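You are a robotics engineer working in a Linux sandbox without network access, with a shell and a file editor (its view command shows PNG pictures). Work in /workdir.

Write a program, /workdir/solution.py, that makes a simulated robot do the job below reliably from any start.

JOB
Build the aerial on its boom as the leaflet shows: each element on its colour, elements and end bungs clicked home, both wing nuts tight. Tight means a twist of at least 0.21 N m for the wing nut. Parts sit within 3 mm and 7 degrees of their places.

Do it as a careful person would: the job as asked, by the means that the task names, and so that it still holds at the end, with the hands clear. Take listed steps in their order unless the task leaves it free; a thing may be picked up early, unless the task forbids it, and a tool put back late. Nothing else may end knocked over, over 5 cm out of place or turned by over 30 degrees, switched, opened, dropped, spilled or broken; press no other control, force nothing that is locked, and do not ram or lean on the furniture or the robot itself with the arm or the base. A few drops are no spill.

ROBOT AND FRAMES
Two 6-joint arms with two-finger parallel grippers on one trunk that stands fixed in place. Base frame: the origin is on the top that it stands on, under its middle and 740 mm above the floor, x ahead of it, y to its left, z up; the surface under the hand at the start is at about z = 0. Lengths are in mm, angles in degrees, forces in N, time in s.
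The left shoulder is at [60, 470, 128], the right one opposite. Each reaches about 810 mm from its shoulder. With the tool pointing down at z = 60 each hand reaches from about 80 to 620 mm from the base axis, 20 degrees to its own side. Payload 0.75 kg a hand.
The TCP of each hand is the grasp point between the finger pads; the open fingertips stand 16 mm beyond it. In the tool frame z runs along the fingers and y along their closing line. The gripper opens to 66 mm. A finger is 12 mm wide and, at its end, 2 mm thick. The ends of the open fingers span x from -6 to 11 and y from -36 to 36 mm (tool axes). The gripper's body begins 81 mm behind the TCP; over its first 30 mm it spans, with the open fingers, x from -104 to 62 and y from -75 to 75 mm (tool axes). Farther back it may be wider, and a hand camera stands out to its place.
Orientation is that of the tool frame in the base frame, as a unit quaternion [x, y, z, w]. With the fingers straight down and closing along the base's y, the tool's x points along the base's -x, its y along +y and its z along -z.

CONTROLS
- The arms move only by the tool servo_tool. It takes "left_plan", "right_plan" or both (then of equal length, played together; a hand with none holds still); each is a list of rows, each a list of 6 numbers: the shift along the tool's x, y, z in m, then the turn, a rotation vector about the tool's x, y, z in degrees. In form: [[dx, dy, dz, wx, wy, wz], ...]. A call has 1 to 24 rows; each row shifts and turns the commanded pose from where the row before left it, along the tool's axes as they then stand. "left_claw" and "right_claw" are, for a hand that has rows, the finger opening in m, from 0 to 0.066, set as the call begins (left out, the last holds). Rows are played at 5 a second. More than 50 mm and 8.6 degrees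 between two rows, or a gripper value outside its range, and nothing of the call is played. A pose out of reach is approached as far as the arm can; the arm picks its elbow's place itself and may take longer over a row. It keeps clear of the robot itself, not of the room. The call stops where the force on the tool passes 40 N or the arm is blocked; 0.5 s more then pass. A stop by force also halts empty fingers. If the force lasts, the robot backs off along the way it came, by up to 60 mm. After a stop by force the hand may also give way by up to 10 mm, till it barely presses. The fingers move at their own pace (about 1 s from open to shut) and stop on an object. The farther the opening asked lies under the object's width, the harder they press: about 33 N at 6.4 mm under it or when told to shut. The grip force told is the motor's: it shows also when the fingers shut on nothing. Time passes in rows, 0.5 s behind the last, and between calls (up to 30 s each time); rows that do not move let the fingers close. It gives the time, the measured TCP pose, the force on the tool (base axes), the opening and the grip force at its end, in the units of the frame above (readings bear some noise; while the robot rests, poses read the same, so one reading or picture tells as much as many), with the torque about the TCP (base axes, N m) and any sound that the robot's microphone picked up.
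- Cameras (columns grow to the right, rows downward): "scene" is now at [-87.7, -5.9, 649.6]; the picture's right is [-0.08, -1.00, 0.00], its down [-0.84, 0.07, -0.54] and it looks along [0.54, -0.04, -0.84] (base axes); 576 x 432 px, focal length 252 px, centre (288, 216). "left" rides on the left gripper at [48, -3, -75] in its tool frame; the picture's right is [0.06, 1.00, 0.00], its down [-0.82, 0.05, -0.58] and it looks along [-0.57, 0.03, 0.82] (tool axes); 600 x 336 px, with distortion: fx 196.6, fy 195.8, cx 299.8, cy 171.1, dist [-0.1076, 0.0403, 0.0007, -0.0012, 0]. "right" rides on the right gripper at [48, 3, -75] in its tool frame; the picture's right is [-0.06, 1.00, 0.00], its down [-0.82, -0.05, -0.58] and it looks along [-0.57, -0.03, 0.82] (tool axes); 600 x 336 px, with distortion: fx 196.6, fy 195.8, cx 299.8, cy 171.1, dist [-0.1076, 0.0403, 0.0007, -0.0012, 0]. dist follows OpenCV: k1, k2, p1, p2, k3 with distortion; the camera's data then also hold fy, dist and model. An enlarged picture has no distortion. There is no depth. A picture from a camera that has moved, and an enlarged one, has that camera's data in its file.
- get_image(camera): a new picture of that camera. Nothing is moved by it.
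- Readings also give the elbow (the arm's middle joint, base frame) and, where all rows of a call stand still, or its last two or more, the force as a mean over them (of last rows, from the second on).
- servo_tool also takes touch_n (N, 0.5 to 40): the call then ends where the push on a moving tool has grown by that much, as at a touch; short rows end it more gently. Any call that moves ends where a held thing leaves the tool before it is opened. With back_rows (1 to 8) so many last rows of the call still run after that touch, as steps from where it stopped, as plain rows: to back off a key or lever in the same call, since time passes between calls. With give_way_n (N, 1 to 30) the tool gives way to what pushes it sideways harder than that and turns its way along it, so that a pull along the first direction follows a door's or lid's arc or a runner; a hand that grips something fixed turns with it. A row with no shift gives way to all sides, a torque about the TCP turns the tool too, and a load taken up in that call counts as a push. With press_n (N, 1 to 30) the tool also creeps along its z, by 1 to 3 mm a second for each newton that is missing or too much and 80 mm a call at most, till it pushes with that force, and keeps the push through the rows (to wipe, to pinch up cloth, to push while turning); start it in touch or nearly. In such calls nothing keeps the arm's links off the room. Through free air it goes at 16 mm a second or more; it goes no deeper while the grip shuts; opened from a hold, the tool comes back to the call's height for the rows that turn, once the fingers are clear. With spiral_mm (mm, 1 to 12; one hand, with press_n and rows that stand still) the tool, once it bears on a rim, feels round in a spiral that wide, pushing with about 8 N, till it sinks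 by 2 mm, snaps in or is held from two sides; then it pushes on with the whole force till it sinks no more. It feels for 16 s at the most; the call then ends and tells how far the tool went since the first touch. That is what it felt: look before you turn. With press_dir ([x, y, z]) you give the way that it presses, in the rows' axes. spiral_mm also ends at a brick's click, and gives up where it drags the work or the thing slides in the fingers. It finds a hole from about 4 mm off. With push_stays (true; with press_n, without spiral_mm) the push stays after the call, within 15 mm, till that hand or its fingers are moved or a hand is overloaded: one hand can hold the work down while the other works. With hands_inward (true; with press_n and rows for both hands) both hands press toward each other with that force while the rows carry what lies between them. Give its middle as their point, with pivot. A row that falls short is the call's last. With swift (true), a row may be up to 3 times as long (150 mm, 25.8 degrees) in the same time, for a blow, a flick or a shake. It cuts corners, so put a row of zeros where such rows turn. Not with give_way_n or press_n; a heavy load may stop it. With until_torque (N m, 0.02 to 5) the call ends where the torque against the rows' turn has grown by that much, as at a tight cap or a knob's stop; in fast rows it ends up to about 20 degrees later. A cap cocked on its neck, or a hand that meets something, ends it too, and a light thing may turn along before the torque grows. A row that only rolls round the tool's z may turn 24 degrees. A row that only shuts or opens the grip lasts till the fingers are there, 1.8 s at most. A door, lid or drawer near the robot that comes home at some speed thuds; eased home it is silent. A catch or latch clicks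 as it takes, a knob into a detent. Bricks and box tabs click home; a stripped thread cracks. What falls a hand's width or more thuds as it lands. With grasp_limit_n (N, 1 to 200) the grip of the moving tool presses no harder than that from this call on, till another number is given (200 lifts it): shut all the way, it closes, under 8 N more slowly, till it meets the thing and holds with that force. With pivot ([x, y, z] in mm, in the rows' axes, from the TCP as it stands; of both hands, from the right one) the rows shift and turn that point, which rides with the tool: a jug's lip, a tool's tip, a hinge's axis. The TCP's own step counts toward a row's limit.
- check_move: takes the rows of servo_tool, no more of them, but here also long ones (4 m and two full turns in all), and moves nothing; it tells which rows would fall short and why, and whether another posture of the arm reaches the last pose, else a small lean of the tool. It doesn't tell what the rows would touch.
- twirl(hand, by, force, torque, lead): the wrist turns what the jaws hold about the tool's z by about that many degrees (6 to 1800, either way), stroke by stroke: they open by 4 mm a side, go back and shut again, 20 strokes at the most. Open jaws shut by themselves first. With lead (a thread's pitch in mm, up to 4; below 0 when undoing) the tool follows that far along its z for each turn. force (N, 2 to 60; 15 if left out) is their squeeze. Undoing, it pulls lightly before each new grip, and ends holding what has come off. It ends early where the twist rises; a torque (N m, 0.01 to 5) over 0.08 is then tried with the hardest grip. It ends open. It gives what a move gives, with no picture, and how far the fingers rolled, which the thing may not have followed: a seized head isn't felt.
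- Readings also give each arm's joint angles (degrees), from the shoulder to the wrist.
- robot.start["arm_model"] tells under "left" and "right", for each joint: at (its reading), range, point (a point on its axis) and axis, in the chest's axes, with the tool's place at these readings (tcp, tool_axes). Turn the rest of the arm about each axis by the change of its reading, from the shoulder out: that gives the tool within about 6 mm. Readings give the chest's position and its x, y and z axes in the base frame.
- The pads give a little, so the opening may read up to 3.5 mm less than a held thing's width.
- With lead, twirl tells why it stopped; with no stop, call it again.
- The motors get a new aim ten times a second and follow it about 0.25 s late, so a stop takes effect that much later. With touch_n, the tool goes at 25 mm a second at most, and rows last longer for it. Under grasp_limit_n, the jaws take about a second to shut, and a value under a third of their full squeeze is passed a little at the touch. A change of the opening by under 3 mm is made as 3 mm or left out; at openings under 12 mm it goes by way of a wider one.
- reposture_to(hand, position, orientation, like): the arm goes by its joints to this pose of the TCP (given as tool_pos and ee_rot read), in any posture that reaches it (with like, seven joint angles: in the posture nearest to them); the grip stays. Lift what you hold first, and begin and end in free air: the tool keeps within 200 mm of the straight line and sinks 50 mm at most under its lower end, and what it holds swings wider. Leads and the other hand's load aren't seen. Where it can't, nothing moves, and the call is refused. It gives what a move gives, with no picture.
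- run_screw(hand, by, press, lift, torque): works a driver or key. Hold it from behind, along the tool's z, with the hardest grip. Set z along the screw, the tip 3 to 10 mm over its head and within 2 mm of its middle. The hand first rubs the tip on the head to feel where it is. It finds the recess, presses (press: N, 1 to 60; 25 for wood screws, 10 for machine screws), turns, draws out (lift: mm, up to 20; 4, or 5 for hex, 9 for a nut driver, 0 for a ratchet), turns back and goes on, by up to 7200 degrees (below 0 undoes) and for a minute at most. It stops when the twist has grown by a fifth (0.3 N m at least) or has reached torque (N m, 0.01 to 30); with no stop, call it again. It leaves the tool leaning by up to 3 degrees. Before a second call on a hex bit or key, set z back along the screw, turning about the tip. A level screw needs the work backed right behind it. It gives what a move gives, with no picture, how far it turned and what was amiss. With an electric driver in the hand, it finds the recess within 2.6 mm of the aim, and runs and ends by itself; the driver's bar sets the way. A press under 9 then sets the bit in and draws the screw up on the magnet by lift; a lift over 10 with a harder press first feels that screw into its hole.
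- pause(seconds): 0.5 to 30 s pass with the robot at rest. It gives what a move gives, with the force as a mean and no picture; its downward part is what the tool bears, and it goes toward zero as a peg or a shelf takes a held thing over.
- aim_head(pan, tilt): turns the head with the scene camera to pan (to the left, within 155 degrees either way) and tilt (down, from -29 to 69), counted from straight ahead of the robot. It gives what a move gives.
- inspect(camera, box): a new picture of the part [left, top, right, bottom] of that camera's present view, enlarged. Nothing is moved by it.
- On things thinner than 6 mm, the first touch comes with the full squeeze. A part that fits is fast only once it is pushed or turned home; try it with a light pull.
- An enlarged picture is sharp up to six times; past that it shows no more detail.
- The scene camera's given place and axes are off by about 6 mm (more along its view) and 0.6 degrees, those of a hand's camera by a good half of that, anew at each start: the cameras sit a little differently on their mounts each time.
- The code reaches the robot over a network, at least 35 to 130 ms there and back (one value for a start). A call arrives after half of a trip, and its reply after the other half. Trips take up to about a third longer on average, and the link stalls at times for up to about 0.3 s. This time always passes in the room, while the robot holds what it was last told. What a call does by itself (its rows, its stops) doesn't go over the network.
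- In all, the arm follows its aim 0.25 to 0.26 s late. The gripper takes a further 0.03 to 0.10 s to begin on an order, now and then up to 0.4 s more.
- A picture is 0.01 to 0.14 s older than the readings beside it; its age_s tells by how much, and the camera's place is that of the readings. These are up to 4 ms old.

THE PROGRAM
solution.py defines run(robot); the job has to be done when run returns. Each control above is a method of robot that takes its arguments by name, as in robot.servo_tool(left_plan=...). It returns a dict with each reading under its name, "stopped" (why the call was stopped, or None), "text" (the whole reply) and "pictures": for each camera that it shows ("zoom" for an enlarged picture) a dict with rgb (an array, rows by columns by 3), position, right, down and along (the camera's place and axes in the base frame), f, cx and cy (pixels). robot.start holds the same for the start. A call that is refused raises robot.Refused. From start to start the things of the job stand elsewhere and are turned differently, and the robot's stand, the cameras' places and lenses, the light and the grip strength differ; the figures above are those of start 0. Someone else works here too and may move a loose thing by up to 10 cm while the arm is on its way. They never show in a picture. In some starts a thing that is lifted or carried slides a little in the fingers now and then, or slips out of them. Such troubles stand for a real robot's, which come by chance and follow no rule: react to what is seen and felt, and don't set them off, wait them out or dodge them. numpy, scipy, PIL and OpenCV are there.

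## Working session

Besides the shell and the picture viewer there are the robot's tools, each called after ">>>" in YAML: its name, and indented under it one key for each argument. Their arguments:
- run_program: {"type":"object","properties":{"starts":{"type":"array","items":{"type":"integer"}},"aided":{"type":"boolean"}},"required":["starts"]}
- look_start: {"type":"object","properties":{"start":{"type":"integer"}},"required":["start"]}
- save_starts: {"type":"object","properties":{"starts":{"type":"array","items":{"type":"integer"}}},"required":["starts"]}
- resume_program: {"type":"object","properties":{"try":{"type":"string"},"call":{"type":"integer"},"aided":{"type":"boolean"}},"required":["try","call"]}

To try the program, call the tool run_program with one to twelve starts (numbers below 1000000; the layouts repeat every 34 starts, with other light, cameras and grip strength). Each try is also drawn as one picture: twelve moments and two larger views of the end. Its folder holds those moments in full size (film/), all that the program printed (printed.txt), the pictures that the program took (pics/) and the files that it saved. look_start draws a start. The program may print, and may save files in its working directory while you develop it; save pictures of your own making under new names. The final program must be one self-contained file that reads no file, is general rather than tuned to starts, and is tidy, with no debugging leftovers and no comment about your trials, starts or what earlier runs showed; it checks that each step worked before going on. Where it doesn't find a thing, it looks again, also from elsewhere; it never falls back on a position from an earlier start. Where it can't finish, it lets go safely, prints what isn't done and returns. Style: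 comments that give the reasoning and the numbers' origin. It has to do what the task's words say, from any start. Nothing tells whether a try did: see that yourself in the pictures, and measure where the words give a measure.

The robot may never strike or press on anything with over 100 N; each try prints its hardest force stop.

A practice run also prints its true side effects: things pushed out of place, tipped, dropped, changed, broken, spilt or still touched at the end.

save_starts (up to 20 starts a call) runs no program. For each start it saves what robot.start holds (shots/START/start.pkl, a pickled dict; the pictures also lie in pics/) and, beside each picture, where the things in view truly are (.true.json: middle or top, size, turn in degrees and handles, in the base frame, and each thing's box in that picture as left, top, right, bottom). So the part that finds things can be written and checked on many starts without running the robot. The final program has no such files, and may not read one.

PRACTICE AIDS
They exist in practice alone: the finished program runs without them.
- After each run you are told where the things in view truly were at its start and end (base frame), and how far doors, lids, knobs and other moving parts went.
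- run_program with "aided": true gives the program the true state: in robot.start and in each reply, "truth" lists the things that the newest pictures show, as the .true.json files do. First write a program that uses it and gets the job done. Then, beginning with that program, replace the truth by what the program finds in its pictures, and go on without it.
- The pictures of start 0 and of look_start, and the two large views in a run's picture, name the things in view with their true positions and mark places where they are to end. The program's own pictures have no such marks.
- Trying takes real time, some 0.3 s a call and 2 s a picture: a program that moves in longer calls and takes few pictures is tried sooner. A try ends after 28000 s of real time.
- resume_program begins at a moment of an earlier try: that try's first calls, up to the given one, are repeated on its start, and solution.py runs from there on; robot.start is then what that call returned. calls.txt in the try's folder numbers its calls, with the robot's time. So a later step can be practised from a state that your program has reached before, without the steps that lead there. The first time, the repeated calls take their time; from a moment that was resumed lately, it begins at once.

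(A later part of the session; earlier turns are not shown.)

View /tmp/a.png

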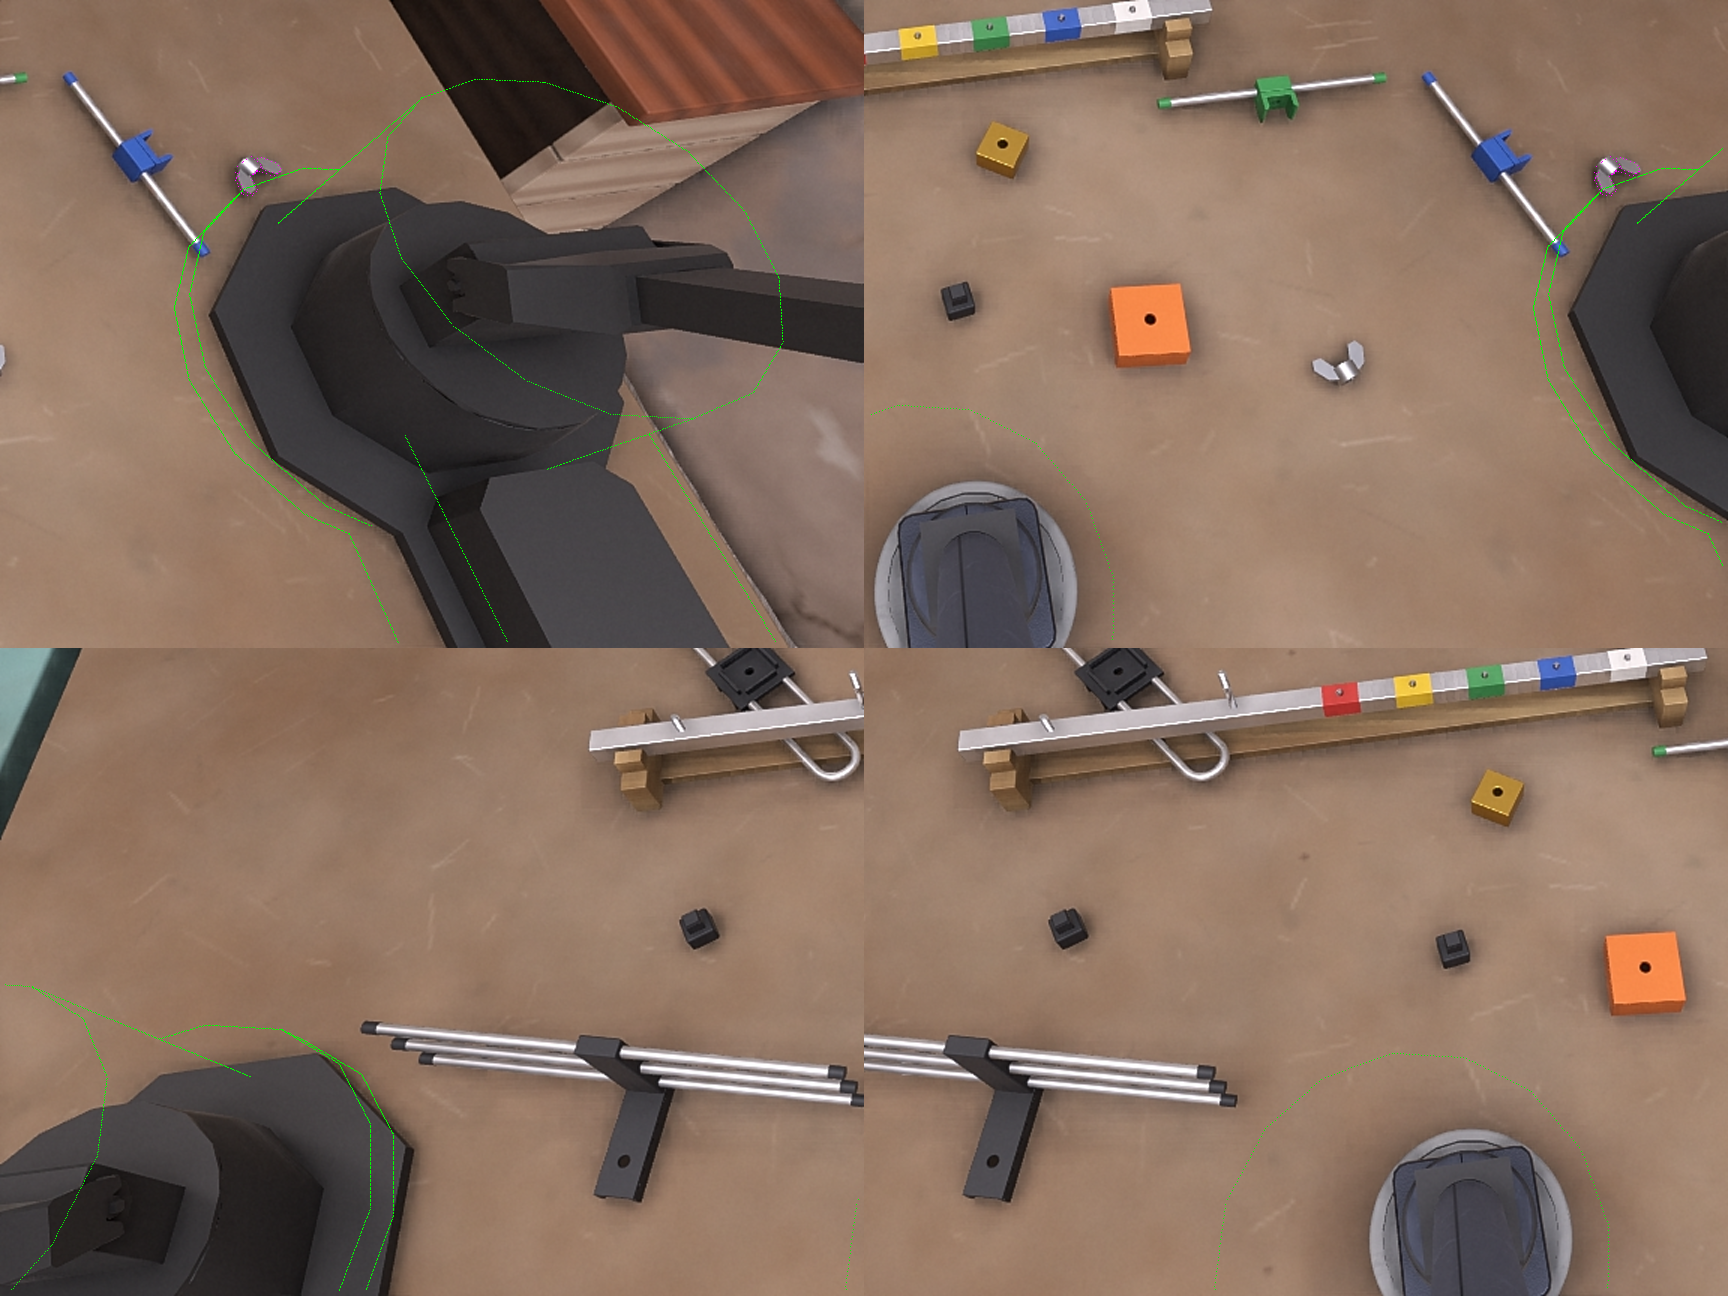

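```bash
cd /workdir && ls && ls src exp tools && wc -l src/*.py && cat tools/build.sh
```

```text
__pycache__
exp
pics
runs
shots
solution.py
src
start0
tools
exp:
c1.py
dbg.py
e1.py
e10.py
e11.py
e12.py
e13.py
e13lib.py
e14.py
e15.py
e16.py
e17.py
e17lib.py
e18.py
e19.py
e2.py
e3.py
e4.py
e5.py
e6.py
e7.py
e8.py
e9.py
kin.py
lib0.py
m1.py
m2.py
m3.py
m4.py
m5.py
m6.pkl
m6.py
m7.py
m8.py
off.py
p1.py
p2.py
s1.py
s2.py
s3.py
sv0.pkl
sv1.pkl
sv10.pkl
sv11.pkl
sv12.pkl
sv13.pkl
sv14.pkl
sv15.pkl
sv16.pkl
sv17.pkl
sv18.pkl
sv19.pkl
sv2.pkl
sv3.pkl
sv4.pkl
sv5.pkl
sv6.pkl
sv7.pkl
sv8.pkl
sv9.pkl
top.py
truth.py

src:
00_head.py
10_frames.py
20_shape.py
30_parts.py
40_view.py
50_arm.py
60_plan.py
65_survey.py
70_bench.py
80_fit.py
85_nuts.py
90_job.py

tools:
build.sh
dev.py
ed.py
pl.sh
sheet.py
sv.sh
x.sh
     9 src/00_head.py
    54 src/10_frames.py
   111 src/20_shape.py
   248 src/30_parts.py
   200 src/40_view.py
   237 src/50_arm.py
   212 src/60_plan.py
   203 src/65_survey.py
   265 src/70_bench.py
   172 src/80_fit.py
   117 src/85_nuts.py
   239 src/90_job.py
  2067 total
#!/bin/bash
# build.sh [extra files...]: concatenates src (and the extra files) into solution.py
cd /workdir && cat src/*.py "$@" > solution.py && python3 -m py_compile solution.py && wc -l solution.py
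```

```bash
cd /workdir && cat src/00_head.py src/10_frames.py src/20_shape.py src/30_parts.py
```

```text
import collections
import functools
import itertools

import cv2
import numpy as np
from scipy.spatial import ConvexHull, cKDTree
from scipy.spatial.transform import Rotation


# ---------------------------------------------------------------------------------------------
# Frames: 4 x 4 matrices, in mm and degrees
# ---------------------------------------------------------------------------------------------

def shift(x=0.0, y=0.0, z=0.0):
    frame = np.eye(4)
    frame[:3, 3] = x, y, z
    return frame


def turn(x=0.0, y=0.0, z=0.0):
    """The frame turned by the rotation vector (x, y, z)."""
    frame = np.eye(4)
    frame[:3, :3] = cv2.Rodrigues(np.radians([x, y, z], dtype=float))[0]
    return frame


def inv(frame):
    back = np.eye(4)
    back[:3, :3] = frame[:3, :3].T
    back[:3, 3] = -frame[:3, :3].T @ frame[:3, 3]
    return back


def carry(frame, points):
    return np.asarray(points, float) @ frame[:3, :3].T + frame[:3, 3]


def gap(frame, goal):
    """Shift and rotation vector, in base axes, that take one frame to another."""
    rotation = Rotation.from_matrix(goal[:3, :3] @ frame[:3, :3].T)
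    return np.r_[goal[:3, 3] - frame[:3, 3], rotation.as_rotvec(degrees=True)]


def nudge(frame, step):
    """The frame moved by a gap: turned about its own origin, then shifted."""
    moved = turn(*step[3:]) @ frame
    moved[:3, 3] = frame[:3, 3] + step[:3]
    return moved


def apart(frame, goal):
    """Distance and angle between two frames."""
    step = gap(frame, goal)
    return np.linalg.norm(step[:3]), np.linalg.norm(step[3:])


def raised(frame, height):
    return shift(z=height) @ frame


DOWN = turn(y=180)                  # fingers straight down, closing along the base's y


# ---------------------------------------------------------------------------------------------
# Shapes: unions of convex solids, for drawing edges and for finding collisions
# ---------------------------------------------------------------------------------------------

def box(xs, ys, zs, rounding=0.0):
    """Corners of a box, each side given as (from, to) or as a width about zero."""
    spans = [np.sort(s) if np.ndim(s) else np.array([-s / 2, s / 2]) for s in (xs, ys, zs)]
    corners = np.array(list(itertools.product(*spans)), float)
    if not rounding:
        return corners
    fan = np.array([d for d in itertools.product(range(3), repeat=3) if max(d) == 2], float)
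    fan = fan[(fan == 0).any(1)]
    fan = np.unique(fan / np.linalg.norm(fan, axis=1)[:, None], axis=0)
    out = np.sign(corners - corners.mean(0))
    return np.vstack([c + rounding * s * (fan - 1) for c, s in zip(corners, out)])


def ring(centre, axis, radius, count=16):
    axis = np.asarray(axis, float) / np.linalg.norm(axis)
    u = np.cross(axis, np.eye(3)[np.argmin(abs(axis))])
    u /= np.linalg.norm(u)
    angle = np.linspace(0, 2 * np.pi, count, endpoint=False)[:, None]
    return np.asarray(centre) + radius * (np.cos(angle) * u + np.sin(angle) * np.cross(axis, u))


def rod(start, end, radius, count=16):
    axis = np.subtract(end, start)
    return np.vstack([ring(start, axis, radius, count), ring(end, axis, radius, count)])


def plate(outline, axis, span):
    """An outline in the two other axes, drawn out along `axis`."""
    return np.vstack([np.insert(np.array(outline, float), axis, s, axis=1) for s in span])


class Shape:
    """Solids are (corner points, paint); marks are closed outlines drawn on a face."""

    def __init__(self, solids, marks=()):
        self.solids = [np.asarray(points, float) for points, _ in solids]
        self.paints = [paint for _, paint in solids]
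        ends, normals, planes, glossy, first = [], [], [], [], 0
        for points, paint in zip(self.solids, self.paints):
            hull = ConvexHull(points)
            planes.append(np.unique(hull.equations.round(5), axis=0))
            for face, (corners, others) in enumerate(zip(hull.simplices, hull.neighbors)):
                for k, other in enumerate(others):
                    pair = hull.equations[[face, other], :3]
                    if face < other and pair[0] @ pair[1] < 0.9999:
                        ends.append(first + np.delete(corners, k))
                        normals.append(pair)
                        glossy.append(paint == "rod")
            first += len(points)
        self.solid_edges = len(ends)
        for outline, normal in marks:
            count = len(outline)
            ends += [first + np.array([k, (k + 1) % count]) for k in range(count)]
            normals += [[normal, normal]] * count
            first += count
        self.corners = np.vstack(self.solids + [outline for outline, _ in marks])
        self.ends, self.normals = np.array(ends), np.array(normals, float)
        # Facets that meet at under 32 degrees stand for a curved face and show no edge.
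        self.sharp = (self.normals[:, 0] * self.normals[:, 1]).sum(1) < 0.85
        self.sharp[self.solid_edges:] = True
        self.glossy = np.r_[glossy, np.zeros(len(ends) - len(glossy), bool)]
        self.planes = np.vstack(planes)
        self.starts = np.cumsum([0] + [len(p) for p in planes[:-1]])
        self.low, self.high = self.corners.min(0), self.corners.max(0)
        self.middle = (self.low + self.high) / 2
        self.radius = np.linalg.norm(self.high - self.middle)

    def hides(self, points, eye, margin=-0.15):
        """Which points (own frame) lie behind the shape, grown by `margin`, seen from `eye`."""
        here = points @ self.planes[:, :3].T + self.planes[:, 3] - margin
        there = self.planes[:, :3] @ eye + self.planes[:, 3] - margin
        with np.errstate(divide="ignore", invalid="ignore"):
            crossing = here / (here - there)
        enter = np.where(here > 0, np.where(there > 0, 2.0, crossing), 0.0)
        leave = np.where((here <= 0) & (there > 0), crossing, 1.0)
        return (np.maximum.reduceat(enter, self.starts, 1)
                < np.minimum.reduceat(leave, self.starts, 1)).any(1)

    def distance(self, points):
        """A lower bound of each point's distance from the shape; below zero inside."""
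        above = points @ self.planes[:, :3].T + self.planes[:, 3]
        return np.maximum.reduceat(above, self.starts, 1).min(1)

    def cloud(self, spacing):
        """Points over the whole surface, about `spacing` apart."""
        points = []
        for solid in self.solids:
            for a, b, c in solid[ConvexHull(solid).simplices]:
                count = int(np.linalg.norm([b - a, c - b, a - c], axis=1).max() / spacing) + 2
                u, v = np.array(np.triu_indices(count + 1))[..., None] / count
                points.append(a + v * (b - a) + u * (c - b))
        points = np.vstack(points)
        return points[np.unique((points / spacing).round(), axis=0, return_index=True)[1]]

    def edge_points(self, eye, spacing):
        """Points along the outlines and creases that face `eye`: (edge number, share of it)."""
        a, b = self.corners[self.ends].transpose(1, 0, 2)
        facing = np.einsum("ijk,ik->ij", self.normals, eye - a) > 0
        shown = np.flatnonzero((facing[:, 0] != facing[:, 1]) | (facing[:, 0] & self.sharp))
        sight = (a[shown] + b[shown]) / 2 - eye
        length = np.linalg.norm(np.cross(b[shown] - a[shown], sight), axis=1)
        reach = np.r_[0, np.cumsum(length / np.linalg.norm(sight, axis=1))]
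        along = np.arange(spacing / 2, reach[-1], spacing)
        k = np.searchsorted(reach, along) - 1
        return shown[k], (along - reach[k]) / (reach[k + 1] - reach[k])



# ---------------------------------------------------------------------------------------------
# The parts, measured from close pictures. Each has its origin under its hole (or its middle),
# z up and x along the boom, as it sits when the aerial is built.
# ---------------------------------------------------------------------------------------------

SIDES = (1, -1)
UP = (0, 0, 1)
ELEMENT_LENGTHS = {"red": 176, "yellow": 164, "green": 152, "blue": 140, "white": 128}

# The boom's origin is on the table under its middle; x points to the white band.
BOOM_END, BOOM_TOP, BOOM_AXIS = 240.0, 45.0, 37.5
BANDS = {colour: -1.0 + 47.25 * k for k, colour in enumerate(ELEMENT_LENGTHS)}
LONG_STUD, SHORT_STUD = (-69.4, 83.0), (-183.2, 60.0)         # x, and the height of the tip


def element_shape(colour):
    half = ELEMENT_LENGTHS[colour] / 2
    solids = [(box(18, 22, (13.5, 24), 1.0), colour), (box(18, 22, (9, 13.5), 0.3), colour),
              (rod((0, 8 - half, 18.6), (0, half - 8, 18.6), 3), "rod")]
    for s in SIDES:
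        leg = [(s * 11, 0), (s * 11, 9), (s * 8, 9), (s * 8, 2), (s * 9.5, 0)]
        solids += [(plate(leg, 0, (-9, 9)), colour),
                   (rod((0, s * (half - 8), 18.6), (0, s * half, 18.6), 3.2), colour)]
    return Shape(solids, [(ring((0, 0, 9), UP, 3.1), (0, 0, -1))])


def nut_shape():
    wing = np.array([(6, 2.45), (12, 5), (16.5, 13.1), (14.5, 18.1), (9.4, 17.6), (4.8, 9)])
    solids = [(rod((0, 0, 0), (0, 0, 9.1), 6.8, 24), "steel")]
    solids += [(plate(wing * (s, 1), 1, (-1.7, 1.7)), "steel") for s in SIDES]
    return Shape(solids, [(ring((0, 0, 0), UP, 3.9), (0, 0, -1)), (ring((0, 0, 9.1), UP, 2.9), UP)])


def bung_shape():
    """Unlike the others, this has its origin under its head, with the spigot along z."""
    spigot = np.vstack([box(9.7, 9.7, (14, 22.2)), box(7.8, 7.8, (24.1, 24.2))[1::2]])
    return Shape([(box(17, 17, (0, 14), 1.5), "black"), (spigot, "black")])


def drilled_shape(width, height, paint):
    return Shape([(box(width, width, (0, height)), paint)], [(ring((0, 0, height), UP, 3.3), UP)])


def dipole_shape():
    solids = [(box(44, 44, (9, 13.5), 0.5), "black")]
    bend = np.radians(np.linspace(0, 180, 7))
    for s in SIDES:
        rib = (s * 14.2, s * 15.7)
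        solids += [(box(44, (s * 8.3, s * 10.3), (0, 9)), "black"),
                   (box(24, rib, (13.5, 18)), "black"), (box(rib, 24, (13.5, 18)), "black"),
                   (rod((s * 14.1, -97.5, 10.4), (s * 14.1, 97.5, 10.4), 3), "rod")]
        arc = np.c_[14.1 * np.cos(bend), s * (97.5 + 14.1 * np.sin(bend)), np.full(7, 10.4)]
        solids += [(rod(a, b, 3, 12), "rod") for a, b in zip(arc, arc[1:])]
    return Shape(solids, [(ring((0, 0, 13.5), UP, 3.3), UP)])


def reflector_shape():
    solids = [(box((-18, 50), 22, (9, 13.5)), "black"),
              (box((36.5, 46.5), 22, (13.5, 84), 1.0), "black")]
    solids += [(box((-18, 50), (s * 8, s * 11), (0, 9)), "black") for s in SIDES]
    for z in (22, 50, 78):
        solids.append((rod((41.5, -118, z), (41.5, 118, z), 3), "rod"))
        solids += [(rod((41.5, s * 118, z), (41.5, s * 125, z), 3.2), "black") for s in SIDES]
    return Shape(solids, [(ring((0, 0, 13.5), UP, 3.3), UP)])


def boom_shape():
    solids = [(box(2 * BOOM_END, 15, (30, BOOM_TOP), 0.4), "steel")]
    solids += [(rod((x, 0, BOOM_TOP), (x, 0, tip), 2.3), "steel")
               for x, tip in (LONG_STUD, SHORT_STUD)]
    for colour, x in BANDS.items():
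        peg = np.vstack([rod((x, 0, BOOM_TOP), (x, 0, 47), 2.1), ring((x, 0, 49), UP, 1.3)])
        solids += [(box((x - 11.7, x + 11.7), 15.2, (29.9, 45.1)), colour), (peg, "steel")]
    mouth = 5.4 * np.array([(-1, -1), (1, -1), (1, 1), (-1, 1)]) + (0, BOOM_AXIS)
    return Shape(solids, [(plate(mouth, 0, (s * BOOM_END,)), (s, 0, 0)) for s in SIDES])


def cradle_shape():
    solids = [(box(450, 23.5, (0, 9.5), 1.0), "wood")]
    for s in SIDES:
        solids.append((box((s * 208, s * 224), 60, (0, 30), 1.0), "wood"))
        solids += [(box((s * 208, s * 224), (k * 9, k * 18), (30, 42)), "wood") for k in SIDES]
    return Shape(solids)


def finger_solids(opening):
    """In the tool's frame: wedges whose tips, 10 mm wide, stand 16.5 mm beyond the TCP."""
    def section(side, z, xs, ys):
        return [(x, side * (opening / 2 + y), z) for x in xs for y in ys]
    return [(section(s, 16.5, (-2.6, 7.3), (0.1, 2)) + section(s, -53.4, (-27, 21), (6.9, 33.8)),
             "black") for s in SIDES]


@functools.cache
def hand_shape(opening):
    """The whole gripper, for keeping clear. All but the fingers has 4 mm added, as a small error
    of tilt counts for more back there."""
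    root = [(-34, -58), (-27, -42), (29, -42), (36, -58), (26, -81), (-26, -81)]
    housing = [(-36, -108), (-83, -84), (-104, -94), (-110, -122), (-72, -146), (-36, -139)]
    camera = [(34, -80), (55, -68), (69, -84), (55, -103), (34, -98)]
    body = [plate(root, 1, (s * (opening / 2 + 3), s * (opening / 2 + 36))) for s in SIDES]
    body += [box((-40, 37), 158, (-132, -77)), plate(housing, 1, (-28, 28)),
             plate(camera, 1, (-20, 20)), box((-44, 58), 90, (-240, -128))]
    return Shape(finger_solids(opening) + [(points, "black") for points in body])


def leaflet_shape():
    """A folded card that stands on the table, its front toward -x."""
    return Shape([(plate([(-96, 0), (96, 0), (0, 265)], 1, (-210, 210)), "white")])


# A hold is the tool's pose in the part's frame, and the width that the fingers close on.
# `use` is "mount" for the hold that fits the part, "move" for one that turns it over or hands
# it on, "free" for one that only gets it out of a tight place, and "drag" for one that does so
# along the table, being unsafe for lifting.
Hold = collections.namedtuple("Hold", "tool width use")
FINGERTIPS = (2.3, 0, 16.5)         # the middle between their ends, in the tool's frame
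X, Y, Z = np.eye(3)


def holds(tips, closing, approach, width, use="move", leans=()):
    """Both ways round of a hold whose fingertips end at `tips`. Leant about the closing line,
    it also reaches parts that lie far out or under something."""
    approach = approach / np.linalg.norm(approach)
    for across, lean in itertools.product((closing, -closing), (0, *leans)):
        tool = shift(*tips)
        tool[:3, :3] = np.column_stack([np.cross(across, approach), across, approach])
        tool = tool @ turn(*lean * Y * (across @ closing)) @ inv(shift(*FINGERTIPS))
        yield Hold(tool, width, "free" if lean and use != "drag" else use)


class Kind:
    """What parts of one sort share. `folds` is how many turns about z look alike, and `rests`
    are the turns that put each stable face down."""

    def __init__(self, shape, folds=1, rests=((0, 0, 0),), hold_lists=(), spacing=3.0, roll=0.0):
        self.shape, self.cloud, self.roll = shape, shape.cloud(spacing), roll
        main = Shape([(shape.solids[0], "")])
        self.core = main.middle + 0.7 * (main.cloud(4.0) - main.middle)
        self.alike = [turn(z=360 * k / folds) for k in range(folds)]
        self.holds = list(itertools.chain(*hold_lists))
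        self.rests = []
        for rest in (turn(*angles) @ shift(*-shape.middle) for angles in rests):
            self.rests.append(raised(rest, -carry(rest, shape.corners)[:, 2].min()))

    def nearest(self, pose, like):
        """Of the poses that look the same as this one, the nearest to `like`."""
        return min((pose @ way for way in self.alike), key=lambda other: apart(other, like)[1])

    def resting_spread(self, pose):
        """How far a part on the table may be from a rough pose; a round one can `roll` too."""
        axis = np.r_[0, 0, 0, pose[:3, 2]]
        return np.diag(np.square([6, 6, 2, 1.5, 1.5, 6])) + self.roll ** 2 * np.outer(axis, axis)


# A part is turned over by a slanted hold: taken with the hand leaning 45 degrees one way, it is
# put down with the hand leaning 45 degrees the other. Fingertips end 2 mm or more off the table.
LEANS = (18, -18, 32, -32)


def element_kind(colour):
    hold_lists = [holds((0, 0, 12), X, -Z, 18, "mount", LEANS),
                  holds((2.5, 0, 2), Y, -X - Z, 22), holds((-5, 0, 5.5), Y, -X, 22, leans=LEANS),
                  holds((-2, 0, 8), Y, Z - X, 22)]
    for along in (34, -34, 52, -52):
        hold_lists += [holds((-6, along, 18.6), Z, -X, 6, "free", (20, -20)),
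                       holds((0, along, 11), X, -Z, 6, "free")]
    return Kind(element_shape(colour), 2, [(0, 0, 0), (0, -90, 0), (180, 0, 0)], hold_lists)


def nut_kind():
    """Pinched from tip to tip a wing nut rocks and shoots out. So it is mounted by its boss, and
    turned over by one wing, whose edges are parallel, 8.2 mm apart and 29 degrees off its axis."""
    hold_lists = [holds((0, 0, 2.5), Y, -Z, 13.6, "mount", LEANS)]
    up = turn(x=119.5)[2, :3]           # when it has tipped over on to the ends of its wings
    for side in SIDES:
        across, _, along = turn(y=29 * side)[:3, :3].T
        middle, level = 3.95 * side * across, across - (across @ up) * up
        hold_lists += [holds(middle + 14.5 * along - 1.5 * Y, across, -Y - 1.15 * along, 8.2),
                       holds(middle + 16.5 * along - 3.5 * Y, across, -Y, 8.2, leans=LEANS),
                       holds(middle + 14.5 * along - 3 * up, level / np.linalg.norm(level), -up,
                             8.2, "free", (18, -18))]
    hold_lists.append(holds((0, -3.5, 10.5), X, -Y, 33, "drag", (20, -20, 35, -35, 48, -48)))
    return Kind(nut_shape(), 2, [(0, 0, 0), (90, 0, 0), (119.5, 0, 0)], hold_lists, roll=12)


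def bung_kind():
    return Kind(bung_shape(), 4, [(0, 0, 0), (90, 0, 0)],
                [holds((0, -5, 7), X, -Y, 17, "mount", LEANS), holds((0, -2, 5.5), X, -Y - Z, 17),
                 holds((0, 0, 3.5), X, -Z, 17, leans=LEANS)])


def drilled_kind(width, height, paint):
    return Kind(drilled_shape(width, height, paint), 4, [(0, 0, 0)],
                [holds((0, 0, 6), X, -Z, width, "mount", LEANS)])


def dipole_kind():
    return Kind(dipole_shape(), 2, hold_lists=[holds((0, 0, 4), Y, -Z, 44, "mount", (18, -18)),
                                               holds((0, 0, 5), X, -Z, 44, "free", LEANS)])


def reflector_kind():
    return Kind(reflector_shape(), hold_lists=[holds((41.5, 0, 62), X, -Z, 10, "mount", LEANS)])


# Where a part belongs: the poses in the boom's frame that will do, the height of the tip of the
# peg or stud that it goes over, and the height in the part at which the hole for that begins.
Home = collections.namedtuple("Home", "seats tip roof", defaults=(None, None))


class Thing:
    def __init__(self, name, kind, home=None):
        self.name, self.kind, self.shape, self.home = name, kind, kind.shape, home
        self.pose = None                # in the base frame; None while it is not found
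        self.seat = None                # its pose in the boom's frame, once it is mounted

    @property
    def middle(self):
        return carry(self.pose, self.shape.middle)


def all_things():
    """The parts in the leaflet's order, then what stays where it is."""
    def part(name, kind, seat, *peg):
        return Thing(name, kind, Home([seat @ way for way in kind.alike], *peg))

    def on_stud(name, kind, stud, z, roof):
        return part(name, kind, shift(stud[0], 0, z), stud[1], roof)

    bung, nut = bung_kind(), nut_kind()
    things = [part(name, bung, shift(side * (BOOM_END + 14), 0, BOOM_AXIS) @ turn(y=-90 * side))
              for name, side in zip(("first bung", "second bung"), SIDES)]
    things += [part(colour + " element", element_kind(colour), shift(x, 0, 36), 49, 9)
               for colour, x in BANDS.items()]
    things += [on_stud("dipole", dipole_kind(), LONG_STUD, 36, 9),
               on_stud("block", drilled_kind(26, 16.7, "brass"), LONG_STUD, 49.5, 0),
               on_stud("cover", drilled_kind(41, 21.8, "orange"), LONG_STUD, 49.5, 19),
               on_stud("reflector", reflector_kind(), SHORT_STUD, 36, 9)]
    # A nut slides 8 mm down its stud before the thread takes; its wings may stand any way.
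    things += [Thing(name, nut, Home([shift(x, 0, tip - 8) @ turn(z=yaw)
                                      for yaw in range(0, 360, 45)], tip, 0))
               for name, (x, tip) in (("first nut", LONG_STUD), ("second nut", SHORT_STUD))]
    things += [Thing("boom", Kind(boom_shape())), Thing("cradle", Kind(cradle_shape())),
               Thing("leaflet", Kind(leaflet_shape(), spacing=8.0))]
    return {thing.name: thing for thing in things}
```

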